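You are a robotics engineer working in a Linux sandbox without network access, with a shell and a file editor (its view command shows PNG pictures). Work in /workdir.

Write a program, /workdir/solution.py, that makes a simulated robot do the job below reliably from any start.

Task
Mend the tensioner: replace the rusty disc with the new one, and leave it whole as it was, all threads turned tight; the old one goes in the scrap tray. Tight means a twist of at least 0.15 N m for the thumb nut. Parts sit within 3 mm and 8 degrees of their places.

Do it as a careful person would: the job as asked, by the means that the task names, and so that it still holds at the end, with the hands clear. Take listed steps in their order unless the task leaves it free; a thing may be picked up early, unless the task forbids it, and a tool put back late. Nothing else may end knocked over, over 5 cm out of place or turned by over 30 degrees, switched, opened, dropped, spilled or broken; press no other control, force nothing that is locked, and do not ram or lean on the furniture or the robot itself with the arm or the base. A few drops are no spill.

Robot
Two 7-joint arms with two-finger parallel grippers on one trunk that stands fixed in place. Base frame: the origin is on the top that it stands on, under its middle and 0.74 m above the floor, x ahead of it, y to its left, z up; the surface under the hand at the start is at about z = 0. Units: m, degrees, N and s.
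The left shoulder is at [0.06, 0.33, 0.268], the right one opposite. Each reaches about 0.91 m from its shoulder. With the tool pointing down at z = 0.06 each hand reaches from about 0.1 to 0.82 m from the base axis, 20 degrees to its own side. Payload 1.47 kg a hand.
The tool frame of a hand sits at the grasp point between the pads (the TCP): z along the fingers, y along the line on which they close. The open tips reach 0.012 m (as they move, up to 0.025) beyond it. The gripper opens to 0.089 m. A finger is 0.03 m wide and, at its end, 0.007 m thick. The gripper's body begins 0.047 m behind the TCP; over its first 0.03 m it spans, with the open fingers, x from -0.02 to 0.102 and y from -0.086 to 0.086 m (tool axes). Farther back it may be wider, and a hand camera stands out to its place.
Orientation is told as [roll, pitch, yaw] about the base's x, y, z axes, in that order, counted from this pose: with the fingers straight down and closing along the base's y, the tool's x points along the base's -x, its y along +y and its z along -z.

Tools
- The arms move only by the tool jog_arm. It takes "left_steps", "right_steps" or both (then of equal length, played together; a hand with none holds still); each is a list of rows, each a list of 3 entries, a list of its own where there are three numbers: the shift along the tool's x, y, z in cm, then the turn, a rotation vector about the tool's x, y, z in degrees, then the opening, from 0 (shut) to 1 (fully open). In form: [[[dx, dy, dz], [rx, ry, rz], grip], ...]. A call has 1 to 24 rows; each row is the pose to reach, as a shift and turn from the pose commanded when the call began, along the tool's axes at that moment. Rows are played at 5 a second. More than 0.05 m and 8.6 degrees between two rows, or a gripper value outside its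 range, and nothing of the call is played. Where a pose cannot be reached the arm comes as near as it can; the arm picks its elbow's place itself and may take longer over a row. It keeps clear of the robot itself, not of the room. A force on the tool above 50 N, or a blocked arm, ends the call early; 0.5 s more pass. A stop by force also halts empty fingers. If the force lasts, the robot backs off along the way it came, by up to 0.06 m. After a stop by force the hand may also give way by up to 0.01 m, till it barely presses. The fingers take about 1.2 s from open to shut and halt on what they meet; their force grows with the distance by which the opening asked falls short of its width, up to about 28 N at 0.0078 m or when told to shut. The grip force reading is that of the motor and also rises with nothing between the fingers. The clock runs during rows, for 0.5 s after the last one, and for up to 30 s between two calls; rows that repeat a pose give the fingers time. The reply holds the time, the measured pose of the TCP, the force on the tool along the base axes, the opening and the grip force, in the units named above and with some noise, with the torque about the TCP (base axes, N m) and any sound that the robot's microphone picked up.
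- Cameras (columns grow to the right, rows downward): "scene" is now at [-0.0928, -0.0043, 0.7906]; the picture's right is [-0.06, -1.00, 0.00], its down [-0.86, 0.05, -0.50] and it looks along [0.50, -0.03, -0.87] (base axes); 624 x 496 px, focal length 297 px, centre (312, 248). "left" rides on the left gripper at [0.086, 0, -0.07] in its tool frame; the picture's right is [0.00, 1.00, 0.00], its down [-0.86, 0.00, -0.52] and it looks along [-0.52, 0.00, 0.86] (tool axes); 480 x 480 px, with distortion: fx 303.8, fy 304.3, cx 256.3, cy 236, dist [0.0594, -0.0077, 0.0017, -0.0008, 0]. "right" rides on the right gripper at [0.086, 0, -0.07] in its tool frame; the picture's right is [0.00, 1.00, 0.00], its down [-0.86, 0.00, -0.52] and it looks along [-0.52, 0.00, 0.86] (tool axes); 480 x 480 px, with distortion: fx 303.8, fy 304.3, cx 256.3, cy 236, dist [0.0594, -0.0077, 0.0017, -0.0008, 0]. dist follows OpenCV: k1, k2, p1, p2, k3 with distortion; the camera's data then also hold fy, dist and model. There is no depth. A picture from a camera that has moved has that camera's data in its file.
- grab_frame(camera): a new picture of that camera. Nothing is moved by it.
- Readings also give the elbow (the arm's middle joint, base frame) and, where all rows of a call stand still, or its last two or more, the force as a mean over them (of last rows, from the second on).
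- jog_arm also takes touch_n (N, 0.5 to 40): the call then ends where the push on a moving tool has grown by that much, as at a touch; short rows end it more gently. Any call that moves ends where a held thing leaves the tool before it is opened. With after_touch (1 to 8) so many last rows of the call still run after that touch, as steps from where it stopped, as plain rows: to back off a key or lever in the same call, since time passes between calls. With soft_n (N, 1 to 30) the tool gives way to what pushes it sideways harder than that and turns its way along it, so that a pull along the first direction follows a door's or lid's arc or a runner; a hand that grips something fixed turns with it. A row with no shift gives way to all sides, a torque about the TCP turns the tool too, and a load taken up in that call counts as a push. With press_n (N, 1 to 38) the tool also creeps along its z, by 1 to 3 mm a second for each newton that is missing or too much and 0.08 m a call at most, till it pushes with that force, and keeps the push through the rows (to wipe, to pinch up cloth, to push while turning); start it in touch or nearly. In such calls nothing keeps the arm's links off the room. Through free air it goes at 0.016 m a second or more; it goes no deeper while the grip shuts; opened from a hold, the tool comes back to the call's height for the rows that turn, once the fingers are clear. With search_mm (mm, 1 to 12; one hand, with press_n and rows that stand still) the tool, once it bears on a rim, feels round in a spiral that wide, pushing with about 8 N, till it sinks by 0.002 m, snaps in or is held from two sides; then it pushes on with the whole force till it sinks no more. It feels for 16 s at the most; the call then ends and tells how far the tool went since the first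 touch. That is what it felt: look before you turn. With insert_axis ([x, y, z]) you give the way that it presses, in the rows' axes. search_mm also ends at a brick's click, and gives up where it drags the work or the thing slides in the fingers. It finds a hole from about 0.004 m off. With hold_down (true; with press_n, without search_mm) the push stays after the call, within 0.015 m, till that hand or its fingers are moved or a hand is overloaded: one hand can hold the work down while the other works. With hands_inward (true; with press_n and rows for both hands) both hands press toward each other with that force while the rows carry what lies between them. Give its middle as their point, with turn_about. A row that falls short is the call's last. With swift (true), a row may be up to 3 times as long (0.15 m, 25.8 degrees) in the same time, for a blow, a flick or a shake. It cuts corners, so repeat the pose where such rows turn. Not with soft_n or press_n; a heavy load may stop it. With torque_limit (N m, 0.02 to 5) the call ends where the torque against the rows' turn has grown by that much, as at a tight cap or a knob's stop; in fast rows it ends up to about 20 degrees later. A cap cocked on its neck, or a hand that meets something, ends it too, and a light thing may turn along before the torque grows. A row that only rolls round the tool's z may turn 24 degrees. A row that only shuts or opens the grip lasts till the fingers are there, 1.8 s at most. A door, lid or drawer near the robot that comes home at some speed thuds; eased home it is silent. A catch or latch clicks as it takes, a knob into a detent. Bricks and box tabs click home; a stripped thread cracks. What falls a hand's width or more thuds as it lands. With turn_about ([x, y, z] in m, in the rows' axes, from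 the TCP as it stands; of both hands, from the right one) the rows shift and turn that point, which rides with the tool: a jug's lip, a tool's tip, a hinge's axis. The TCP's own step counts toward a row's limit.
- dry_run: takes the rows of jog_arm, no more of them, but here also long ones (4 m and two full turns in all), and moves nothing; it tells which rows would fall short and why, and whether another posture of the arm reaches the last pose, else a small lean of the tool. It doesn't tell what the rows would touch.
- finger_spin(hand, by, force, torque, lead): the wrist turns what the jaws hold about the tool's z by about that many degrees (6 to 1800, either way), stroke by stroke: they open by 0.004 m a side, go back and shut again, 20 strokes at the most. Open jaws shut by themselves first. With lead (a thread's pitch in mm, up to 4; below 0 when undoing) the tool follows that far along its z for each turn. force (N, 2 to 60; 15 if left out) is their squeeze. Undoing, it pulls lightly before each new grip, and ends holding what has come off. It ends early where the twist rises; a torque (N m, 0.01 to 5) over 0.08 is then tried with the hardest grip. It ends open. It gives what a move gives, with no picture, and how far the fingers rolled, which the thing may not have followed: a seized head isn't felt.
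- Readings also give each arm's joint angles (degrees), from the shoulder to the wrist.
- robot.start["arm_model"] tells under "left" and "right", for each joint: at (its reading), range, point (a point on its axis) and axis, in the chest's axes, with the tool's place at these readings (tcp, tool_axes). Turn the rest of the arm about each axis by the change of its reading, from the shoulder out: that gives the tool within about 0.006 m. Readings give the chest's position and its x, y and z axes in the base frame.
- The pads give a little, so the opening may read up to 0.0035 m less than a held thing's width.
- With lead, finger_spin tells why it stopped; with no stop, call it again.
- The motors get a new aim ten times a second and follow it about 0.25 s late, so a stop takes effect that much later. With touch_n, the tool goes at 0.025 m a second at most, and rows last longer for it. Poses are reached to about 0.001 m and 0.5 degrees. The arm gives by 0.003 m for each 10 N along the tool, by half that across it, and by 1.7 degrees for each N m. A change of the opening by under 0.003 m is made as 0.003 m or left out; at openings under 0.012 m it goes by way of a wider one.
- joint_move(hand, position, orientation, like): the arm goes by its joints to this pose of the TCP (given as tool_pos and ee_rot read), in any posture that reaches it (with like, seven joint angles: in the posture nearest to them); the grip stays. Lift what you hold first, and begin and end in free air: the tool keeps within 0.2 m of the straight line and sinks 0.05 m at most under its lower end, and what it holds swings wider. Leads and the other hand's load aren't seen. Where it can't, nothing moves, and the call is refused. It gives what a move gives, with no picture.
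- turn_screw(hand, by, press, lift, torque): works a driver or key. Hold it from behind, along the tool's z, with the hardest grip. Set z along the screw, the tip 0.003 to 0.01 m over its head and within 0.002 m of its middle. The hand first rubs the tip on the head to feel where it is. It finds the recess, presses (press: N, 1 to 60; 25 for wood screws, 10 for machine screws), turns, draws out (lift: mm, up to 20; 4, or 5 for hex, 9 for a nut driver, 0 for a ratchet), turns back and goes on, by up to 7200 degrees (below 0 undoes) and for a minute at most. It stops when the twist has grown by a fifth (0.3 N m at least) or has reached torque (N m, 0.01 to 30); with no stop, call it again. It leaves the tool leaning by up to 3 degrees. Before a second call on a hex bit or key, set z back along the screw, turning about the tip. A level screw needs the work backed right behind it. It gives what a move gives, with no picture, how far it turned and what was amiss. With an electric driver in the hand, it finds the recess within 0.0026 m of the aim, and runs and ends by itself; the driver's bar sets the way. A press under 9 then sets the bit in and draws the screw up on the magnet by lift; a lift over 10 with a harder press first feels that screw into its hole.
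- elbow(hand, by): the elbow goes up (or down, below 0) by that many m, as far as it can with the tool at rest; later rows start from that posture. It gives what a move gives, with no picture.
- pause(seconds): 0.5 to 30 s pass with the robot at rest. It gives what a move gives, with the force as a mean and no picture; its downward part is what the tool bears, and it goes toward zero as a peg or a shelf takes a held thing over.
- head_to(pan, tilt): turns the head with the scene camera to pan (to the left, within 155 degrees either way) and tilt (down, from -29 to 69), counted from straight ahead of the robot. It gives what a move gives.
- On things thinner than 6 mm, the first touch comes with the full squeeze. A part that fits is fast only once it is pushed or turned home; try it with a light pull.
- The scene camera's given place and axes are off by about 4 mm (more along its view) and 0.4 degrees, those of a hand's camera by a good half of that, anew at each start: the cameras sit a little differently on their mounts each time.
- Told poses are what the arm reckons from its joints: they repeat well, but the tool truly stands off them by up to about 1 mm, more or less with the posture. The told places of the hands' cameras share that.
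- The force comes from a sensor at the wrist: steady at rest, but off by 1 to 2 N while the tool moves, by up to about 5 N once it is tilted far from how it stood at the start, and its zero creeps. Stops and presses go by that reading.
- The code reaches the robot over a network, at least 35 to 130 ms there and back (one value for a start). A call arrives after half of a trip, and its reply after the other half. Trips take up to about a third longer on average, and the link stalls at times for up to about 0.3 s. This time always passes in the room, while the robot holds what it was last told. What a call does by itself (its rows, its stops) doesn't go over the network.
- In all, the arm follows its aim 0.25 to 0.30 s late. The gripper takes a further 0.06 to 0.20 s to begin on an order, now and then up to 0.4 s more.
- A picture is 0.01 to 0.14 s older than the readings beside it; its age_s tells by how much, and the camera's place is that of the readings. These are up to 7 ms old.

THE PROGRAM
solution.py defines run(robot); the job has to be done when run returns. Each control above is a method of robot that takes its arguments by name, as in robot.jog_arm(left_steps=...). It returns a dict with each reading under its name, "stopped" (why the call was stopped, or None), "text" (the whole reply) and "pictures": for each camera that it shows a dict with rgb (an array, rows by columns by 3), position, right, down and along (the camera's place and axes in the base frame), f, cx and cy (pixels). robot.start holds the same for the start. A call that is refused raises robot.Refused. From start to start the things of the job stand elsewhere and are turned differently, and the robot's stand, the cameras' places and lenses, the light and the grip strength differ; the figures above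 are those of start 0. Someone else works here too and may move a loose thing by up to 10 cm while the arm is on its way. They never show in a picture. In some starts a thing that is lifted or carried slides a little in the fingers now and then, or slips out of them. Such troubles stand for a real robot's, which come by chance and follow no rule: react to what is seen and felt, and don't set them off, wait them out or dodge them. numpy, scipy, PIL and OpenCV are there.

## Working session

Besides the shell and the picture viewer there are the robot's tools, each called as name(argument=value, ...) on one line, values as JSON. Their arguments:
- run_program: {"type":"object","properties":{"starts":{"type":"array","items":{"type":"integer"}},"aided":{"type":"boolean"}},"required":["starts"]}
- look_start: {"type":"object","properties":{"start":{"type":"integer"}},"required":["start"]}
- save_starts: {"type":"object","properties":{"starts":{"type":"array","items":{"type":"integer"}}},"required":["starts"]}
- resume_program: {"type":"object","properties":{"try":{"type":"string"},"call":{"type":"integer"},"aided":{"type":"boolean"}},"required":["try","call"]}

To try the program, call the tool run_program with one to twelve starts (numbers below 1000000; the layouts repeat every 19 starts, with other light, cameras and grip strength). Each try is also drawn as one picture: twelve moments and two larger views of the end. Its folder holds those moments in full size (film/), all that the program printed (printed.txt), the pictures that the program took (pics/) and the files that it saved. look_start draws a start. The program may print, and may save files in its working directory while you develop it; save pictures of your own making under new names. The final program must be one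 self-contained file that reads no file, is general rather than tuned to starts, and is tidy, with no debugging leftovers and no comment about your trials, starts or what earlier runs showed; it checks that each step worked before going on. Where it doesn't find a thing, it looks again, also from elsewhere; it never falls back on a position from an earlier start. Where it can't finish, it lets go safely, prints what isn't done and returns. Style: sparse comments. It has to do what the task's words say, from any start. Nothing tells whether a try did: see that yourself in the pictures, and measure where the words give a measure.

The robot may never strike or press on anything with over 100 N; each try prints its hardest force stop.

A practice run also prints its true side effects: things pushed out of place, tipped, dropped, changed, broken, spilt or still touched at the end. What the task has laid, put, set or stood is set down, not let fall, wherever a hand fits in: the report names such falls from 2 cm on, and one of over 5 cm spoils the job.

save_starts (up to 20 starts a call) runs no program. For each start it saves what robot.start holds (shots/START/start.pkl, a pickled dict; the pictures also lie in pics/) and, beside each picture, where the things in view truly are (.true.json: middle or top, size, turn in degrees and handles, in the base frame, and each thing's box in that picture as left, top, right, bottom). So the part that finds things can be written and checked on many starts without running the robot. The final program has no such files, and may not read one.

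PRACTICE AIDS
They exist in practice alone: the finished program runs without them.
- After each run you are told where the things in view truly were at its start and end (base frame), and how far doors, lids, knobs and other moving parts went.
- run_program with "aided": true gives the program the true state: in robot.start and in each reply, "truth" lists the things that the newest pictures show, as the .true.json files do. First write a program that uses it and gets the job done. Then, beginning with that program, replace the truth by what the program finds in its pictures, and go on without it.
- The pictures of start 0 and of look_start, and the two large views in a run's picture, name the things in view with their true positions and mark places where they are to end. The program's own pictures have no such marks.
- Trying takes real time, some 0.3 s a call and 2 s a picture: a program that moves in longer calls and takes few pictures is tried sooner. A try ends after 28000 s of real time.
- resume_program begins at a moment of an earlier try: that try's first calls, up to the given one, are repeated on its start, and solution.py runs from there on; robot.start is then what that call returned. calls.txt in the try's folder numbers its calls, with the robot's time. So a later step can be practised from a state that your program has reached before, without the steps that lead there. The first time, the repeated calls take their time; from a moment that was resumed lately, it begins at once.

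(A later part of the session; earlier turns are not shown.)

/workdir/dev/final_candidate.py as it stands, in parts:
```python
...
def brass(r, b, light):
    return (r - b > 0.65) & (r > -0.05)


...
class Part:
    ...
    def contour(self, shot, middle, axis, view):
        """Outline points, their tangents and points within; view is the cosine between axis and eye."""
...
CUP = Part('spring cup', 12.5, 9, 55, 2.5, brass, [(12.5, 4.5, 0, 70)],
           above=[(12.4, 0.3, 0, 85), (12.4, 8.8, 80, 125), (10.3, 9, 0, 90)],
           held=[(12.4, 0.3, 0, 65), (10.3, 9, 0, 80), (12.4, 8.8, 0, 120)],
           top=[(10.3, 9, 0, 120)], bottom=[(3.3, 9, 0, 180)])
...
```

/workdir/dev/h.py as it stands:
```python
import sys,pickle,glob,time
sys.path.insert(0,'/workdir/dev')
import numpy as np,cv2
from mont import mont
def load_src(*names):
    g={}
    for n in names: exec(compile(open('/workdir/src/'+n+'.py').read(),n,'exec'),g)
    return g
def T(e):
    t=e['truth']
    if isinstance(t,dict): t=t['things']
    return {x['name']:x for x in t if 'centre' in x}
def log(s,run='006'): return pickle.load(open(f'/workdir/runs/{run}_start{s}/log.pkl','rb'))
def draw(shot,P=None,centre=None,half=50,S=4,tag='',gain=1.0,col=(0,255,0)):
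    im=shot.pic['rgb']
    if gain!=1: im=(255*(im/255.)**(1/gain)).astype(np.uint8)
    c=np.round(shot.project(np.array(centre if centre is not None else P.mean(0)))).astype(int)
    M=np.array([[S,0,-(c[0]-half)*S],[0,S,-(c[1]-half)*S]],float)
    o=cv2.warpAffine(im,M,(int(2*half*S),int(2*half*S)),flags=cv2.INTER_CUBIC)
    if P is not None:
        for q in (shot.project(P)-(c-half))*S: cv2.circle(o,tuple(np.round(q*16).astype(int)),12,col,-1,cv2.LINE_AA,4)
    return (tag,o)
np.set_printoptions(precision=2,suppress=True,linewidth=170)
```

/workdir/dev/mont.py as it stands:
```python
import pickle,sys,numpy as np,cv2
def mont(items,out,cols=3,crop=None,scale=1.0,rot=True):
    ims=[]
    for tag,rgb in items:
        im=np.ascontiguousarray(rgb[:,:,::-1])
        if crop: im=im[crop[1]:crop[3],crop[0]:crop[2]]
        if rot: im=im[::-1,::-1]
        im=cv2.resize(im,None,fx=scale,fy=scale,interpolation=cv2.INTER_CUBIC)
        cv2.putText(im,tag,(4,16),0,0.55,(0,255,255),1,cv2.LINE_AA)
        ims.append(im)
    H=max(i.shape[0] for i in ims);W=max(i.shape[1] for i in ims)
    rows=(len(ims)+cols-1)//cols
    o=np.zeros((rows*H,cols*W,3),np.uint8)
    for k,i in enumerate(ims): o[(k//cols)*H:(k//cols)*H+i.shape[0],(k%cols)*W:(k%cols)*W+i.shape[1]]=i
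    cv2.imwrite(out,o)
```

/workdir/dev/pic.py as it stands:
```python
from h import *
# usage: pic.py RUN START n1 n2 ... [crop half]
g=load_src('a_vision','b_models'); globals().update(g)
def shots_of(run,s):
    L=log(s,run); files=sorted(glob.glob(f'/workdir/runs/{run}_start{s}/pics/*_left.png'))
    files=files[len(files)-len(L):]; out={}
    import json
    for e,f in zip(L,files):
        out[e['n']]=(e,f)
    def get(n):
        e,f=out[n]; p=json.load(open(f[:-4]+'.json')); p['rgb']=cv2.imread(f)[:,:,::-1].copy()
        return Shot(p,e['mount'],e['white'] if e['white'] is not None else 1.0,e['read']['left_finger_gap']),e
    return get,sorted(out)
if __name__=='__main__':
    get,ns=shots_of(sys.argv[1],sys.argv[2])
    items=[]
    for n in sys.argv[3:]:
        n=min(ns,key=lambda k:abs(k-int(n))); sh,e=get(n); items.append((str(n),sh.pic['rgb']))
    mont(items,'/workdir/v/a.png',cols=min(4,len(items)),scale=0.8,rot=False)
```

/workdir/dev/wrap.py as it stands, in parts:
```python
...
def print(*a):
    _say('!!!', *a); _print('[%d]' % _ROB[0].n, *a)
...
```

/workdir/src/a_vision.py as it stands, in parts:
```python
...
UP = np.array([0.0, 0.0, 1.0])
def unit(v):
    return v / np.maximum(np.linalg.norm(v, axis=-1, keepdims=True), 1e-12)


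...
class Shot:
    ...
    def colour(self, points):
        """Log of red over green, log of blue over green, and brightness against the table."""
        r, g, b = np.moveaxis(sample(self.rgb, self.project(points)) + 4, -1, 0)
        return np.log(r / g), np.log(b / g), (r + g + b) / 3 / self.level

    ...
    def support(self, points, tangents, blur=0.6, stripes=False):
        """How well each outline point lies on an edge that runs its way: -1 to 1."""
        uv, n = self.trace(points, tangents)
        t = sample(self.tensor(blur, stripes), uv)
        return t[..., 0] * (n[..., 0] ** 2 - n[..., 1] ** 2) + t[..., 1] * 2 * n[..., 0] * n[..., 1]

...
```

run_program(starts=[0,1,2,4,5,6,7,8,9,10], aided=true)

```text
start 0: the program ran to its end; ended at 846 s after 459 calls; force stops 0; side effects: none; picture: runs/048_start0/film.png
truly, at the start (base frame, m): tensioner block middle [0.32, 0.036, 0.048], turned -100.0 degrees; new disc middle [0.422, -0.098, 0.019], turned -79.0 degrees; spring cup middle [0.32, 0.036, 0.059], turned -100.0 degrees; tension spring middle [0.32, 0.036, 0.068], turned -100.0 degrees; number ring middle [0.32, 0.036, 0.082], turned -100.0 degrees; thumb nut middle [0.32, 0.036, 0.093], turned -100.0 degrees; rusty disc middle [0.32, 0.036, 0.053], turned -100.0 degrees; scrap tray top [0.298, -0.133, 0.004], turned -90.0 degrees; parts board middle [0.358, 0.157, 0.013], turned 0.0 degrees; short frame clamp middle [0.438, 0.312, 0.007], turned -102.0 degrees; long frame clamp middle [0.298, 0.312, 0.007], turned -2.0 degrees; tensioner leaflet middle [0.586, -0.079, 0.133], turned -90.0 degrees; spare disc holder middle [0.422, -0.098, 0.013], turned -79.0 degrees; scrap tray middle [0.298, -0.133, 0.009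], turned -90.0 degrees; patchwork strip middle [0.453, 0.487, 0.027], turned -90.0 degrees; border frame middle [0.313, 0.487, 0.018], turned -90.0 degrees
truly, at the end (base frame, m): tensioner block middle [0.32, 0.036, 0.048], turned -100.0 degrees; new disc middle [0.321, 0.036, 0.052], turned -12.0 degrees; spring cup middle [0.32, 0.036, 0.059], turned -100.0 degrees; tension spring middle [0.321, 0.035, 0.068], turned -101.0 degrees; number ring middle [0.32, 0.036, 0.082], turned -97.0 degrees; thumb nut middle [0.32, 0.036, 0.093], turned 143.0 degrees; rusty disc middle [0.296, -0.132, 0.007], turned -110.0 degrees; scrap tray top [0.298, -0.133, 0.004], turned -90.0 degrees; parts board middle [0.358, 0.157, 0.013], turned 0.0 degrees; spare disc holder middle [0.422, -0.098, 0.013], turned -79.0 degrees; scrap tray middle [0.298, -0.133, 0.009], turned -90.0 degrees; tensioner leaflet middle [0.586, -0.079, 0.133], turned -90.0 degrees; long frame clamp middle [0.298, 0.312, 0.007], turned -2.0 degrees; short frame clamp middle [0.438, 0.312, 0.007], turned -102.0 degrees
[147] DROP new disc back [ -0.7  23.7 135. ]
[150] T: Trouble the part slipped from the fingers
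[238] T: Trouble the arm cannot reach there
END 846.3 True tight True scrapped True

start 1: the program ran to its end; ended at 1095 s after 515 calls; force stops 0; side effects: none; picture: runs/048_start1/film.png
truly, at the start (base frame, m): tensioner block middle [0.179, 0.044, 0.048], turned -75.0 degrees; new disc middle [0.316, 0.081, 0.019], turned -63.0 degrees; number ring middle [0.179, 0.044, 0.082], turned -75.0 degrees; thumb nut middle [0.179, 0.044, 0.093], turned -75.0 degrees; scrap tray top [0.298, -0.033, 0.004], turned -90.0 degrees; tensioner leaflet middle [0.599, 0.138, 0.133], turned -86.0 degrees; parts board middle [0.358, 0.257, 0.013], turned 0.0 degrees; short frame clamp middle [0.438, 0.412, 0.007], turned -102.0 degrees; scrap tray middle [0.298, -0.033, 0.009], turned -90.0 degrees; long frame clamp middle [0.298, 0.412, 0.007], turned -2.0 degrees; spare disc holder middle [0.316, 0.081, 0.013], turned -63.0 degrees; patchwork strip middle [0.453, 0.587, 0.027], turned -90.0 degrees; border frame middle [0.313, 0.587, 0.018], turned -90.0 degrees
truly, at the end (base frame, m): tensioner block middle [0.179, 0.044, 0.048], turned -75.0 degrees; new disc middle [0.179, 0.044, 0.053], turned -61.0 degrees; number ring middle [0.28, 0.156, 0.005], turned -75.0 degrees; thumb nut middle [0.205, -0.06, 0.006], turned -47.0 degrees; rusty disc middle [0.297, -0.034, 0.007], turned -85.0 degrees; scrap tray top [0.298, -0.033, 0.004], turned -90.0 degrees; spare disc holder middle [0.316, 0.081, 0.013], turned -63.0 degrees; scrap tray middle [0.298, -0.033, 0.009], turned -90.0 degrees; tensioner leaflet middle [0.599, 0.138, 0.133], turned -86.0 degrees; parts board middle [0.358, 0.257, 0.013], turned 0.0 degrees
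[166] DROP spring cup back [-30.2  -6.3 135. ]
[169] T: Trouble the part slipped from the fingers
[281] T: Trouble the spring cup is not to be found
[396] T: Trouble the spring cup is not to be found
[511] T: Trouble the spring cup is not to be found
[515] Not done: the spring cup is not fitted; the spring is not fitted; the number ring is not fitted; the thumb nut is not fitted; the thumb nut has not been tightened. Last trouble: the spring cup is not to be found.
END 1094.6 False tight False scrapped True

start 2: the program ran to its end; ended at 1039 s after 521 calls; force stops 0; side effects: none; picture: runs/048_start2/film.png
truly, at the start (base frame, m): tensioner block middle [0.396, 0.058, 0.048], turned -61.0 degrees; new disc middle [0.447, -0.103, 0.019], turned -93.0 degrees; spring cup middle [0.395, 0.058, 0.059], turned -61.0 degrees; number ring middle [0.395, 0.058, 0.082], turned -61.0 degrees; thumb nut middle [0.396, 0.058, 0.093], turned -61.0 degrees; rusty disc middle [0.395, 0.058, 0.053], turned -61.0 degrees; scrap tray top [0.298, -0.083, 0.004], turned -90.0 degrees; parts board middle [0.358, 0.207, 0.013], turned 0.0 degrees; spare disc holder middle [0.447, -0.103, 0.013], turned -93.0 degrees; short frame clamp middle [0.438, 0.362, 0.007], turned -102.0 degrees; scrap tray middle [0.298, -0.083, 0.009], turned -90.0 degrees; tensioner leaflet middle [0.618, 0.008, 0.133], turned -87.0 degrees; long frame clamp middle [0.298, 0.362, 0.007], turned -2.0 degrees; patchwork strip middle [0.453, 0.537, 0.027], turned -90.0 degrees; border frame middle [0.313, 0.537, 0.018], turned -90.0 degrees
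truly, at the end (base frame, m): tensioner block middle [0.396, 0.058, 0.048], turned -61.0 degrees; number ring middle [0.396, 0.058, 0.082], turned -62.0 degrees; thumb nut middle [0.396, 0.058, 0.093], turned -161.0 degrees; rusty disc middle [0.296, -0.084, 0.007], turned -71.0 degrees; scrap tray top [0.298, -0.083, 0.004], turned -90.0 degrees; scrap tray middle [0.298, -0.083, 0.009], turned -90.0 degrees; spare disc holder middle [0.447, -0.103, 0.013], turned -93.0 degrees; tensioner leaflet middle [0.618, 0.008, 0.133], turned -87.0 degrees; parts board middle [0.358, 0.207, 0.013], turned 0.0 degrees
[110] DROP spring cup  [-10.3 -42.8 135. ]
[113] T: Trouble the part slipped from the fingers
[226] T: Trouble the spring cup is not to be found
END 1038.7 True tight True scrapped True

start 4: the program ran to its end; ended at 617 s after 354 calls; force stops 0; side effects: none; picture: runs/048_start4/film.png
truly, at the start (base frame, m): tensioner block middle [0.344, 0.1, 0.048], turned -120.0 degrees; new disc middle [0.404, -0.091, 0.019], turned -56.0 degrees; number ring middle [0.344, 0.1, 0.082], turned -120.0 degrees; thumb nut middle [0.344, 0.1, 0.093], turned -120.0 degrees; scrap tray top [0.298, -0.033, 0.004], turned -90.0 degrees; spare disc holder middle [0.404, -0.091, 0.013], turned -56.0 degrees; short frame clamp middle [0.438, 0.412, 0.007], turned -102.0 degrees; parts board middle [0.358, 0.257, 0.013], turned 0.0 degrees; tensioner leaflet middle [0.622, 0.14, 0.133], turned -90.0 degrees; long frame clamp middle [0.298, 0.412, 0.007], turned -2.0 degrees; scrap tray middle [0.298, -0.033, 0.009], turned -90.0 degrees; patchwork strip middle [0.453, 0.587, 0.027], turned -90.0 degrees; border frame middle [0.313, 0.587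, 0.018], turned -90.0 degrees
truly, at the end (base frame, m): tensioner block middle [0.344, 0.1, 0.048], turned -120.0 degrees; new disc middle [0.343, 0.1, 0.052], turned -54.0 degrees; spring cup middle [0.343, 0.1, 0.059], turned -119.0 degrees; tension spring middle [0.343, 0.1, 0.068], turned -120.0 degrees; number ring middle [0.344, 0.1, 0.082], turned -121.0 degrees; thumb nut middle [0.344, 0.1, 0.093], turned -104.0 degrees; rusty disc middle [0.293, -0.034, 0.007], turned -129.0 degrees; scrap tray top [0.298, -0.033, 0.004], turned -90.0 degrees; scrap tray middle [0.298, -0.033, 0.009], turned -90.0 degrees; spare disc holder middle [0.404, -0.091, 0.013], turned -56.0 degrees; tensioner leaflet middle [0.622, 0.14, 0.133], turned -90.0 degrees; parts board middle [0.358, 0.257, 0.013], turned 0.0 degrees
[198] DROP thumb nut back [ 28.8  32.8 135. ]
[201] T: Trouble the part slipped from the fingers
END 616.5 True tight True scrapped True

start 5: the program ran to its end; ended at 881 s after 470 calls; force stops 0; side effects: none; picture: runs/048_start5/film.png
truly, at the start (base frame, m): tensioner block middle [0.313, 0.057, 0.048], turned -93.0 degrees; new disc middle [0.358, -0.127, 0.019], turned -84.0 degrees; spring cup middle [0.313, 0.057, 0.059], turned -93.0 degrees; number ring middle [0.313, 0.057, 0.082], turned -93.0 degrees; thumb nut middle [0.313, 0.057, 0.093], turned -93.0 degrees; rusty disc middle [0.313, 0.057, 0.053], turned -93.0 degrees; scrap tray top [0.248, -0.083, 0.004], turned -90.0 degrees; tensioner leaflet middle [0.55, 0.059, 0.133], turned -91.0 degrees; spare disc holder middle [0.358, -0.127, 0.013], turned -84.0 degrees; parts board middle [0.308, 0.207, 0.013], turned 0.0 degrees; scrap tray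 middle [0.248, -0.083, 0.009], turned -90.0 degrees; short frame clamp middle [0.388, 0.362, 0.007], turned -102.0 degrees; long frame clamp middle [0.248, 0.362, 0.007], turned -2.0 degrees; patchwork strip middle [0.403, 0.537, 0.027], turned -90.0 degrees
truly, at the end (base frame, m): tensioner block middle [0.313, 0.057, 0.048], turned -93.0 degrees; new disc middle [0.313, 0.057, 0.052], turned -86.0 degrees; spring cup middle [0.313, 0.057, 0.059], turned -93.0 degrees; tension spring middle [0.313, 0.057, 0.068], turned -94.0 degrees; number ring middle [0.313, 0.057, 0.082], turned -96.0 degrees; thumb nut middle [0.313, 0.057, 0.093], turned 146.0 degrees; rusty disc middle [0.248, -0.084, 0.007], turned -102.0 degrees; scrap tray top [0.248, -0.083, 0.004], turned -90.0 degrees; tensioner leaflet middle [0.55, 0.059, 0.133], turned -91.0 degrees; scrap tray middle [0.248, -0.083, 0.009], turned -90.0 degrees; spare disc holder middle [0.358, -0.127, 0.013], turned -84.0 degrees; parts board middle [0.308, 0.207, 0.013], turned 0.0 degrees
[195] DROP thumb nut back [  8.5  24.2 135. ]
[198] T: Trouble the part slipped from the fingers
[313] T: Trouble the nut does not take the thread
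END 881.4 True tight True scrapped True

start 6: the program ran to its end; ended at 616 s after 354 calls; force stops 0; side effects: none; picture: runs/048_start6/film.png
truly, at the start (base frame, m): tensioner block middle [0.303, 0.065, 0.048], turned -112.0 degrees; new disc middle [0.365, -0.103, 0.019], turned -127.0 degrees; spring cup middle [0.303, 0.065, 0.059], turned -112.0 degrees; number ring middle [0.303, 0.065, 0.082], turned -112.0 degrees; thumb nut middle [0.303, 0.065, 0.093], turned -112.0 degrees; rusty disc middle [0.303, 0.065, 0.053], turned -112.0 degrees; scrap tray top [0.248, -0.083, 0.004], turned -90.0 degrees; tensioner leaflet middle [0.569, -0.027, 0.133], turned -92.0 degrees; spare disc holder middle [0.365, -0.103, 0.013], turned -127.0 degrees; scrap tray middle [0.248, -0.083, 0.009], turned -90.0 degrees; parts board middle [0.308, 0.207, 0.013], turned 0.0 degrees; short frame clamp middle [0.388, 0.362, 0.007], turned -102.0 degrees; long frame clamp middle [0.248, 0.362, 0.007], turned -2.0 degrees; patchwork strip middle [0.403, 0.537, 0.027], turned -90.0 degrees
truly, at the end (base frame, m): tensioner block middle [0.303, 0.065, 0.048], turned -113.0 degrees; new disc middle [0.304, 0.065, 0.052], turned -128.0 degrees; spring cup middle [0.304, 0.065, 0.059], turned -113.0 degrees; tension spring middle [0.304, 0.065, 0.068], turned -111.0 degrees; number ring middle [0.303, 0.065, 0.082], turned -111.0 degrees; thumb nut middle [0.303, 0.065, 0.093], turned 144.0 degrees; rusty disc middle [0.249, -0.082, 0.007], turned -123.0 degrees; scrap tray top [0.248, -0.083, 0.004], turned -90.0 degrees; tensioner leaflet middle [0.569, -0.027, 0.133], turned -92.0 degrees; spare disc holder middle [0.365, -0.103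, 0.013], turned -127.0 degrees; scrap tray middle [0.248, -0.083, 0.009], turned -90.0 degrees; parts board middle [0.308, 0.207, 0.013], turned 0.0 degrees
[195] DROP thumb nut back [ 31.7  18.7 135. ]
[198] T: Trouble the part slipped from the fingers
END 615.7 True tight True scrapped True

start 7: the program ran to its end; ended at 616 s after 362 calls; force stops 0; side effects: none; picture: runs/048_start7/film.png
truly, at the start (base frame, m): tensioner block middle [0.313, 0.128, 0.048], turned -56.0 degrees; new disc middle [0.387, -0.003, 0.019], turned -112.0 degrees; spring cup middle [0.313, 0.128, 0.059], turned -56.0 degrees; number ring middle [0.313, 0.128, 0.082], turned -56.0 degrees; thumb nut middle [0.313, 0.128, 0.093], turned -56.0 degrees; rusty disc middle [0.313, 0.128, 0.053], turned -56.0 degrees; scrap tray top [0.248, -0.033, 0.004], turned -90.0 degrees; short frame clamp middle [0.388, 0.412, 0.007], turned -102.0 degrees; tensioner leaflet middle [0.569, 0.118, 0.133], turned -90.0 degrees; parts board middle [0.308, 0.257, 0.013], turned 0.0 degrees; spare disc holder middle [0.387, -0.003, 0.013], turned -112.0 degrees; long frame clamp middle [0.248, 0.412, 0.007], turned -2.0 degrees; patchwork strip middle [0.403, 0.587, 0.027], turned -90.0 degrees; scrap tray middle [0.248, -0.033, 0.009], turned -90.0 degrees; border frame middle [0.263, 0.587, 0.018], turned -90.0 degrees
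truly, at the end (base frame, m): tensioner block middle [0.313, 0.128, 0.048], turned -56.0 degrees; new disc middle [0.313, 0.127, 0.052], turned -114.0 degrees; spring cup middle [0.312, 0.127, 0.059], turned -56.0 degrees; tension spring middle [0.312, 0.127, 0.068], turned -56.0 degrees; number ring middle [0.313, 0.128, 0.082], turned -57.0 degrees; thumb nut middle [0.313, 0.128, 0.093], turned 74.0 degrees; rusty disc middle [0.248, -0.034, 0.007], turned -66.0 degrees; scrap tray top [0.248, -0.033, 0.004], turned -90.0 degrees; spare disc holder middle [0.387, -0.003, 0.013], turned -112.0 degrees; scrap tray middle [0.248, -0.033, 0.009], turned -90.0 degrees; tensioner leaflet middle [0.569, 0.118, 0.133], turned -90.0 degrees; parts board middle [0.308, 0.257, 0.013], turned 0.0 degrees
[249] DROP thumb nut back [-33.6 -23.9 135. ]
[252] T: Trouble the part slipped from the fingers
END 616.4 True tight True scrapped True

start 8: the program ran to its end; ended at 456 s after 262 calls; force stops 0; side effects: none; picture: runs/048_start8/film.png
truly, at the start (base frame, m): tensioner block middle [0.315, 0.077, 0.048], turned -125.0 degrees; new disc middle [0.332, -0.051, 0.019], turned -74.0 degrees; spring cup middle [0.315, 0.077, 0.059], turned -125.0 degrees; number ring middle [0.315, 0.077, 0.082], turned -125.0 degrees; thumb nut middle [0.315, 0.077, 0.093], turned -125.0 degrees; rusty disc middle [0.315, 0.077, 0.053], turned -125.0 degrees; scrap tray top [0.198, -0.083, 0.004], turned -90.0 degrees; tensioner leaflet middle [0.519, 0.043, 0.133], turned -88.0 degrees; spare disc holder middle [0.332, -0.051, 0.013], turned -74.0 degrees; short frame clamp middle [0.338, 0.362, 0.007], turned -102.0 degrees; parts board middle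 [0.258, 0.207, 0.013], turned 0.0 degrees; scrap tray middle [0.198, -0.083, 0.009], turned -90.0 degrees; long frame clamp middle [0.198, 0.362, 0.007], turned -2.0 degrees; patchwork strip middle [0.353, 0.537, 0.027], turned -90.0 degrees; border frame middle [0.213, 0.537, 0.018], turned -90.0 degrees
truly, at the end (base frame, m): tensioner block middle [0.315, 0.077, 0.048], turned -125.0 degrees; number ring middle [0.315, 0.077, 0.082], turned -131.0 degrees; thumb nut middle [0.315, 0.077, 0.093], turned -129.0 degrees; rusty disc middle [0.198, -0.082, 0.007], turned -135.0 degrees; scrap tray top [0.198, -0.083, 0.004], turned -90.0 degrees; tensioner leaflet middle [0.519, 0.043, 0.133], turned -88.0 degrees; spare disc holder middle [0.332, -0.051, 0.013], turned -74.0 degrees; scrap tray middle [0.198, -0.083, 0.009], turned -90.0 degrees; parts board middle [0.258, 0.207, 0.013], turned 0.0 degrees
[76] DROP thumb nut  [-37.3  -5.4 135. ]
[79] T: Trouble the part slipped from the fingers
END 455.9 True tight True scrapped True

start 9: the program ran to its end; ended at 471 s after 282 calls; force stops 0; side effects: none; picture: runs/048_start9/film.png
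truly, at the start (base frame, m): tensioner block middle [0.335, 0.034, 0.048], turned -127.0 degrees; new disc middle [0.419, -0.115, 0.019], turned -113.0 degrees; spring cup middle [0.335, 0.034, 0.059], turned -127.0 degrees; number ring middle [0.335, 0.034, 0.082], turned -127.0 degrees; thumb nut middle [0.335, 0.034, 0.093], turned -127.0 degrees; rusty disc middle [0.335, 0.034, 0.053], turned -127.0 degrees; scrap tray top [0.298, -0.133, 0.004], turned -90.0 degrees; parts board middle [0.358, 0.157, 0.013], turned 0.0 degrees; short frame clamp middle [0.438, 0.312, 0.007], turned -102.0 degrees; scrap tray middle [0.298, -0.133, 0.009], turned -90.0 degrees; tensioner leaflet middle [0.592, 0.0, 0.133], turned -91.0 degrees; spare disc holder middle [0.419, -0.115, 0.013], turned -113.0 degrees; long frame clamp middle [0.298, 0.312, 0.007], turned -2.0 degrees; patchwork strip middle [0.453, 0.487, 0.027], turned -90.0 degrees; border frame middle [0.313, 0.487, 0.018], turned -90.0 degrees
truly, at the end (base frame, m): tensioner block middle [0.335, 0.034, 0.048], turned -127.0 degrees; new disc middle [0.334, 0.034, 0.052], turned -114.0 degrees; spring cup middle [0.336, 0.033, 0.059], turned -127.0 degrees; tension spring middle [0.336, 0.033, 0.068], turned -128.0 degrees; number ring middle [0.335, 0.034, 0.082], turned -128.0 degrees; thumb nut middle [0.335, 0.034, 0.093], turned -138.0 degrees; rusty disc middle [0.3, -0.133, 0.007], turned -137.0 degrees; scrap tray top [0.298, -0.133, 0.004], turned -90.0 degrees; parts board middle [0.358, 0.157, 0.013], turned 0.0 degrees; tensioner leaflet middle [0.592, 0.0, 0.133], turned -91.0 degrees; spare disc holder middle [0.419, -0.115, 0.013], turned -113.0 degrees; scrap tray middle [0.298,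 -0.133, 0.009], turned -90.0 degrees; long frame clamp middle [0.298, 0.312, 0.007], turned -2.0 degrees; short frame clamp middle [0.438, 0.312, 0.007], turned -102.0 degrees
[191] DROP thumb nut back [-24.9 -16.8 135. ]
[194] T: Trouble the part slipped from the fingers
END 470.7 True tight True scrapped True

start 10: the program ran to its end; ended at 463 s after 268 calls; force stops 0; side effects: none; picture: runs/048_start10/film.png
truly, at the start (base frame, m): tensioner block middle [0.298, 0.053, 0.048], turned -64.0 degrees; new disc middle [0.369, -0.137, 0.019], turned -61.0 degrees; spring cup middle [0.298, 0.053, 0.059], turned -64.0 degrees; tension spring middle [0.298, 0.053, 0.068], turned -64.0 degrees; number ring middle [0.298, 0.053, 0.082], turned -64.0 degrees; thumb nut middle [0.298, 0.053, 0.093], turned -64.0 degrees; rusty disc middle [0.298, 0.053, 0.053], turned -64.0 degrees; scrap tray top [0.248, -0.083, 0.004], turned -90.0 degrees; spare disc holder middle [0.369, -0.137, 0.013], turned -61.0 degrees; tensioner leaflet middle [0.532, 0.076, 0.133], turned -90.0 degrees; parts board middle [0.308, 0.207, 0.013], turned 0.0 degrees; short frame clamp middle [0.388, 0.362, 0.007], turned -102.0 degrees; scrap tray middle [0.248, -0.083, 0.009], turned -90.0 degrees; long frame clamp middle [0.248, 0.362, 0.007], turned -2.0 degrees; patchwork strip middle [0.403, 0.537, 0.027], turned -90.0 degrees; border frame middle [0.263, 0.537, 0.018], turned -90.0 degrees
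truly, at the end (base frame, m): tensioner block middle [0.298, 0.053, 0.048], turned -64.0 degrees; new disc middle [0.298, 0.053, 0.052], turned -85.0 degrees; spring cup middle [0.298, 0.053, 0.059], turned -64.0 degrees; tension spring middle [0.298, 0.053, 0.068], turned -64.0 degrees; number ring middle [0.298, 0.053, 0.082], turned -64.0 degrees; thumb nut middle [0.298, 0.053, 0.093], turned 147.0 degrees; rusty disc middle [0.25, -0.086, 0.007], turned -74.0 degrees; scrap tray top [0.248, -0.083, 0.004], turned -90.0 degrees; tensioner leaflet middle [0.532, 0.076, 0.133], turned -90.0 degrees; scrap tray middle [0.248, -0.083, 0.009], turned -90.0 degrees; spare disc holder middle [0.369, -0.137, 0.013], turned -61.0 degrees; parts board middle [0.308, 0.207, 0.013], turned 0.0 degrees
[82] DROP thumb nut  [ -8.6 -40.8 135. ]
[85] T: Trouble the part slipped from the fingers
END 463.3 True tight True scrapped True
```

```bash
cd /workdir && cat > /tmp/where.py <<'E'
import sys; sys.path.insert(0,'/workdir/dev')
from h import *
run,s=sys.argv[1:3]; last={}
for e in log(s,run):
    for n,x in T(e).items():
        if n in ('spring cup','tension spring'):
            c=np.round(np.array(x['centre'])*1000).astype(int)
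            if n not in last or np.abs(c-last[n]).max()>3: print(e['n'],n,c,x['tilt'])
            last[n]=c
E
for s in 1 2; do echo == $s; python3 /tmp/where.py 048 $s; grep -E "= suspects|= pose|!!!" runs/048_start$s/trace.txt | cut -c1-210 | head -24; done
```

```text
== 1
7 spring cup [179  44  59] 0
10 tension spring [179  44  68] 0
111 spring cup [ 272 -136   55] 0
111 tension spring [ 272 -135   63] 0
116 spring cup [ 272 -136    5] 0
116 tension spring [ 272 -136   13] 0
165 spring cup [179  45 112] 0
165 tension spring [179  45 121] 0
175 spring cup [149  38  31] 0
175 tension spring [149  37  39] 0
!!! DROP spring cup back [-30.2  -6.3 135. ]
!!! T: Trouble the part slipped from the fingers
      = pose (spring cup) (0.2997, [147.8  37.7  29.5], [0. 0. 1.])
      = suspects (spring cup) ([150.  36.], [208.  22.], [128.  48.], [262.  -2.], [262. -50.], [328.  60.])
      = pose (spring cup) (0.2705, [150.2  37.2  29.7], [0. 0. 1.])
      = pose (spring cup) (-0.2133, [223.8  33.3  49.8], [-0.2 -1.   0. ])
      = pose (spring cup) (0.3041, [148.6  38.6  31.3], [0. 0. 1.])
      = pose (spring cup) (0.2845, [275.9 -21.4  28.2], [-7.002e+02  2.000e-01  7.139e+02])
      = pose (spring cup) (0.3008, [266.6 -67.   16.5], [ 673.    71.6 -736.2])
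      = pose (spring cup) (0.145, [319.3  79.2  13.8], [-0.2  0.1  1. ])
!!! T: Trouble the spring cup is not to be found
      = pose (spring cup) (0.3238, [147.8  37.9  29.9], [0. 0. 1.])
      = suspects (spring cup) ([152.  36.], [208.  22.], [130.  48.], [262. -54.], [262.  -2.], [262. -28.])
      = pose (spring cup) (0.3112, [148.9  37.7  29.5], [ 0. -0. -1.])
      = pose (spring cup) (-0.2383, [223.7  33.4  49.6], [-0.2 -1.   0. ])
      = pose (spring cup) (0.2988, [148.6  38.7  31.4], [0. 0. 1.])
      = pose (spring cup) (0.3068, [266.5 -67.   16.4], [-677.3  -84.4  730.9])
      = pose (spring cup) (0.3038, [276.7 -21.8  29. ], [-701.6  -10.2  712.5])
      = pose (spring cup) (0.2729, [275.7 -22.9  27.9], [-710.1  -32.7  703.4])
!!! T: Trouble the spring cup is not to be found
      = pose (spring cup) (0.3495, [149.9  37.5  29.3], [0. 0. 1.])
      = suspects (spring cup) ([150.  36.], [208.  22.], [128.  48.], [262.  -2.], [262. -42.], [328.  60.])
      = pose (spring cup) (0.3325, [149.7  37.8  29.4], [0. 0. 1.])
      = pose (spring cup) (-0.2121, [223.8  33.   50.3], [-0.2 -1.   0. ])
== 2
3 spring cup [395  58  59] 0
5 tension spring [395  58  68] 0
119 spring cup [384  15  31] 0
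119 tension spring [386  14  39] 0
209 spring cup [405  -4  12] 90
209 tension spring [421 -14   8] 90
306 spring cup [204  41   5] 0
306 tension spring [413 -17   8] 90
329 spring cup [395  58 112] 0
335 spring cup [396  58  60] 0
403 tension spring [202  32  10] 0
426 tension spring [396  59 112] 0
432 tension spring [396  58  68] 0
!!! DROP spring cup  [-10.3 -42.8 135. ]
!!! T: Trouble the part slipped from the fingers
      = pose (spring cup) (0.3236, [384.3  15.3  30.8], [0. 0. 1.])
      = suspects (spring cup) ([382.  24.], [394.   2.], [ 262. -112.], [318.  -6.], [430.  34.], [264. -86.])
      = pose (spring cup) (0.3467, [384.1  15.4  30.7], [0. 0. 1.])
      = pose (spring cup) (0.3167, [384.4  15.2  31. ], [0. 0. 1.])
      = pose (spring cup) (0.3203, [ 266.4 -115.4   16.1], [ 0.9  0.  -0.4])
      = pose (spring cup) (-0.02812, [303.6 -27.4  17.4], [   9.7  683.7 -729.7])
      = pose (spring cup) (-0.00384, [409.1  54.8  43.8], [-863.  -307.3  401.1])
      = pose (spring cup) (0.2151, [269.8 -94.9  21.9], [-641.8  -17.2  766.7])
!!! T: Trouble the spring cup is not to be found
      = pose (spring cup) (0.5034, [404.8  -4.   12.6], [ 0.3 -0.9  0. ])
      = pose (spring) (0.5247, [406.4  -3.8   8.5], [-0.3  0.9  0. ])
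      = pose (spring cup) (0.8904, [203.7  41.4   4.7], [0. 0. 1.])
      = pose (spring) (0.2949, [204.4  41.   13.1], [-353.6 -612.4  707.1])
      = pose (spring) (0.4851, [407.6  -7.8   8.5], [-438.4  898.8    0. ])
      = suspects (spring) ([406. -18.], [316.  -6.], [446.  -4.], [434.  38.], [424. -36.], [394.   4.])
      = pose (spring) (0.8363, [413.  -17.6   8.5], [-0.3  0.9  0. ])
      = pose (spring) (0.8091, [201.6  31.6  10. ], [0. 0. 1.])
```

View /workdir/runs/048_start1/film.png

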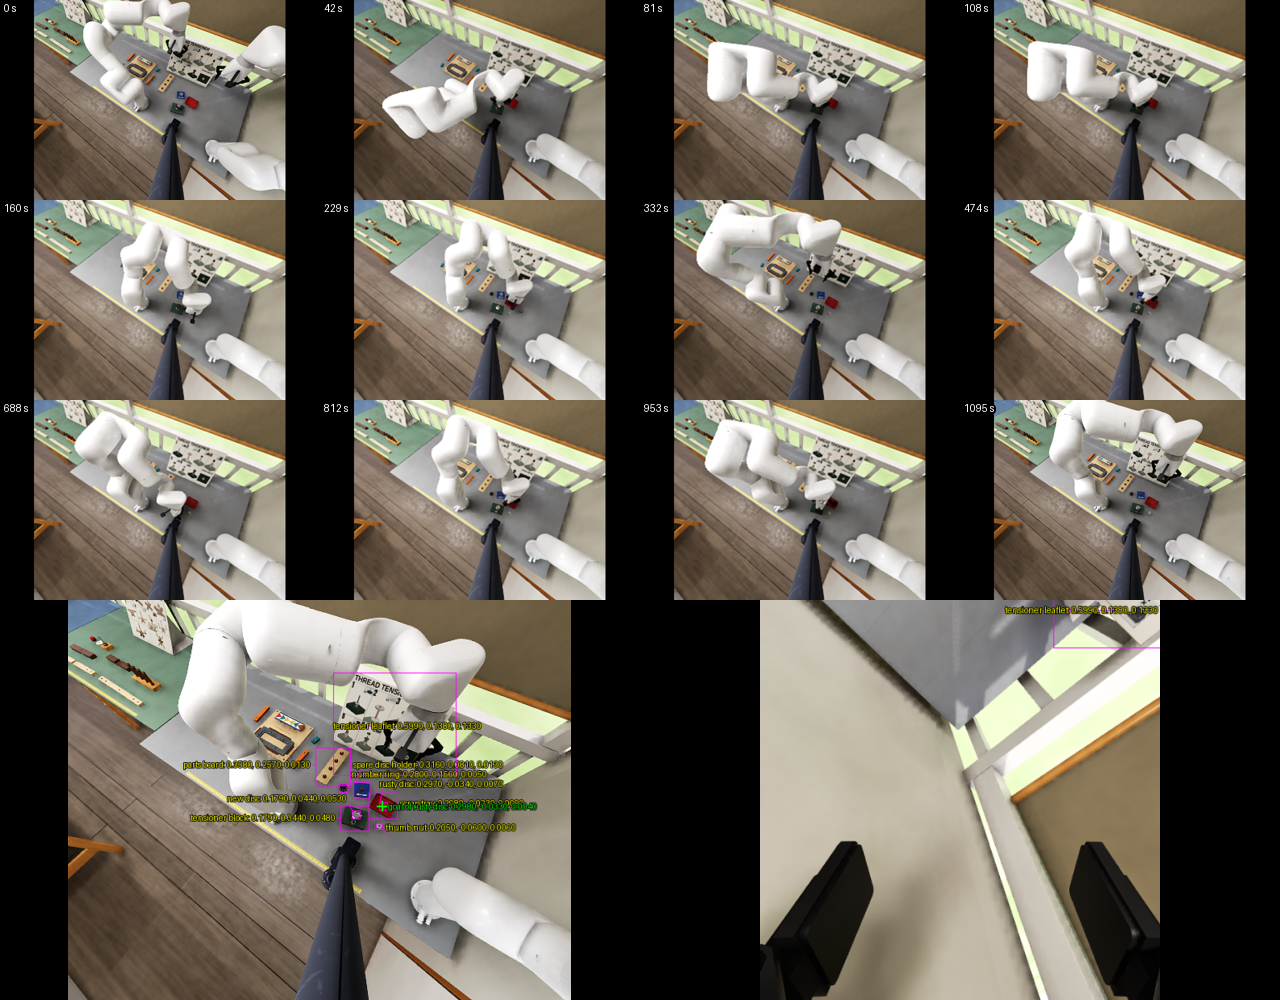

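```bash
cd /workdir/dev && cat > /tmp/cupv.py <<'E'
import sys; sys.path.insert(0,'/workdir/dev')
from pic import *
items=[]
for s,n0,mid in (('1',170,(0.1485,0.038,0.030)),('2',114,(0.3843,0.0153,0.030))):
    get,ns=shots_of('048',s); L=log(s,'048')
    es=[e for e in L if e['n']>=n0 and 'examine' in e['where']][:4]
    mid=np.array(mid)
    for e in es:
        sh,_=get(e['n']); view=UP@unit(sh.eye-mid)
        P,Tn,W=CUP.contour(sh,mid,UP,view)
        r,b,l=sh.colour(W)
        print(s,e['n'],'z',e['read']['left_tool_pos'][2],'edge %.2f paint %.2f'%(sh.support(P,Tn,0.6).mean(),brass(r,b,l).mean()),'r',np.percentile(r,[10,50,90]),'b',np.percentile(b,[10,50,90]),'l',np.percentile(l,[10,50,90]))
        items.append(draw(sh,P,mid,half=50,S=3,tag=str(e['n']),gain=1.3))
mont(items,'/workdir/v/a.png',cols=4,scale=1,rot=False)
E
python3 /tmp/cupv.py; sed -n 60,143p ../src/a_vision.py
```

```text
1 175 z 0.0597 edge 0.50 paint 0.57 r [-0.07  0.26  0.61] b [-1.25 -0.43  0.07] l [0.06 0.3  0.63]
1 178 z 0.0599 edge 0.52 paint 0.57 r [-0.05  0.36  0.7 ] b [-1.17 -0.5   0.06] l [0.11 0.38 0.93]
1 181 z 0.0747 edge 0.41 paint 0.38 r [-0.08  0.15  0.49] b [-0.96 -0.38  0.05] l [0.09 0.31 1.18]
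1 184 z 0.0747 edge 0.25 paint 0.29 r [-0.06  0.01  0.65] b [-0.63 -0.03  0.03] l [0.08 0.25 2.17]
2 119 z 0.1162 edge 0.69 paint 0.48 r [-0.06  0.2   0.65] b [-1.1  -0.27  0.09] l [0.07 0.24 0.8 ]
2 122 z 0.0599 edge 0.52 paint 0.39 r [-0.06  0.12  0.7 ] b [-1.22 -0.17  0.07] l [0.13 0.52 1.44]
2 125 z 0.1154 edge 0.51 paint 0.27 r [-0.14  0.05  0.25] b [-0.64 -0.2   0.14] l [0.07 0.31 1.42]
2 128 z 0.0599 edge 0.31 paint 0.34 r [-0.03  0.06  0.86] b [-0.59 -0.06  0.03] l [0.07 0.83 1.91]
        x, y = np.clip(c[..., 0] / depth, -1.5, 1.5), np.clip(c[..., 1] / depth, -1.5, 1.5)
        k1, k2, p1, p2, k3 = p.get('dist', np.zeros(5))
        r = x * x + y * y
        g = 1 + r * (k1 + r * (k2 + r * k3))
        u = x * g + 2 * p1 * x * y + p2 * (r + 2 * x * x)
        v = y * g + 2 * p2 * x * y + p1 * (r + 2 * y * y)
        return np.stack([p['f'] * u + p['cx'], p.get('fy', p['f']) * v + p['cy']], -1)

    def sees(self, points):
        """Whether points lie in the picture and clear of the fingers."""
        u, v = np.moveaxis(self.project(points), -1, 0)
        rows, cols = self.rgb.shape[:2]
        clear = (v < self.pic['cy'] + 40) | (np.abs(u - self.pic['cx']) < 1200 * self.gap - 10)
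        return (u > 3) & (u < cols - 4) & (v > 3) & (v < rows - 4) & clear

    def colour(self, points):
        """Log of red over green, log of blue over green, and brightness against the table."""
        r, g, b = np.moveaxis(sample(self.rgb, self.project(points)) + 4, -1, 0)
        return np.log(r / g), np.log(b / g), (r + g + b) / 3 / self.level

    def trace(self, points, tangents):
        uv = self.project(points)
        t = unit(self.project(points + 1e-4 * tangents) - uv)
        return uv, np.stack([t[..., 1], -t[..., 0]], -1)

    def tensor(self, blur, stripes):
        """Edge direction as a doubled angle, near unit length wherever an edge is clear."""
        if (blur, stripes) not in self.tensors:
            image = cv2.GaussianBlur(self.tone, (0, 0), 0.8)
            if stripes:
                image = 2 * (image - cv2.GaussianBlur(image, (0, 0), 2.0))
            gx, gy = (cv2.Sobel(image, cv2.CV_32F, *d, scale=1 / 8) for d in ((1, 0), (0, 1)))
            t = np.dstack([(gx * gx - gy * gy).sum(2), (2 * gx * gy).sum(2), (gx * gx + gy * gy).sum(2)])
            t = cv2.GaussianBlur(t, (0, 0), blur)
            self.tensors[blur, stripes] = t[..., :2] / (t[..., 2:] + 4 * np.median(t[..., 2]) + 12)
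        return self.tensors[blur, stripes]

    def support(self, points, tangents, blur=0.6, stripes=False):
        """How well each outline point lies on an edge that runs its way: -1 to 1."""
        uv, n = self.trace(points, tangents)
        t = sample(self.tensor(blur, stripes), uv)
        return t[..., 0] * (n[..., 0] ** 2 - n[..., 1] ** 2) + t[..., 1] * 2 * n[..., 0] * n[..., 1]

    def snap(self, points, tangents, span):
        """The edge next to each outline point: place, normal and weight."""
        uv, n = self.trace(points, tangents)
        s = np.arange(-span - 1, span + 1.01, 0.25)
        side = np.stack([-n[:, 1], n[:, 0]], -1)
        line = uv[:, None] + s[None, :, None] * n[:, None]
        profile = sum(sample(self.rgb, line + k * side[:, None]) for k in (-1, 0, 1)) / 3
        profile = cv2.GaussianBlur(profile, (0, 0), sigmaX=2, sigmaY=0.01)
        slope = np.linalg.norm(profile[:, 2:] - profile[:, :-2], axis=2) * 2
        s = s[1:-1]
        peak = np.zeros_like(slope)
        peak[:, 1:-1] = slope[:, 1:-1] * (slope[:, 1:-1] >= np.maximum(slope[:, :-2], slope[:, 2:]))
        peak *= np.abs(s) <= span
        k = np.clip(np.argmax(np.sqrt(peak) * np.exp(-0.5 * (s / span) ** 2), 1), 1, len(s) - 2)
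        i = np.arange(len(k))
        a, b, c = slope[i, k - 1], slope[i, k], slope[i, k + 1]
        shift = s[k] + 0.125 * np.clip((a - c) / np.minimum(a - 2 * b + c, -1e-6), -1, 1)
        inside = (uv > 6).all(1) & (uv < np.array(self.rgb.shape[1::-1]) - 6).all(1)
        return uv + shift[:, None] * n, n, inside * peak[i, k] ** 2 / (peak[i, k] ** 2 + 80)


def arcs(spec, foot, axis, eye):
    """Points and tangents on circles round an axis.

    Each row of spec is radius and height in mm, and the range of angles on both sides of the
    direction towards the eye.
    """
    r, h, phi = [], [], []
    for radius, height, start, end in spec:
        n = (end - start) // (8 if radius > 6 else 15)
        a = np.radians(start + (np.arange(n) + 0.5) * (end - start) / n)
        phi += [a, -a]
        r += [np.full(2 * n, radius * MM)]
        h += [np.full(2 * n, height * MM)]
    r, h, phi = (np.concatenate(v)[:, None] for v in (r, h, phi))
    foot, axis = np.asarray(foot, float)[..., None, :], np.asarray(axis, float)[..., None, :]
    side = unit(np.cross(axis, eye - foot))
    near = np.cross(side, axis)
    points = foot + h * axis + r * (np.cos(phi) * near + np.sin(phi) * side)
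    return points, np.cos(phi) * side - np.sin(phi) * near
```

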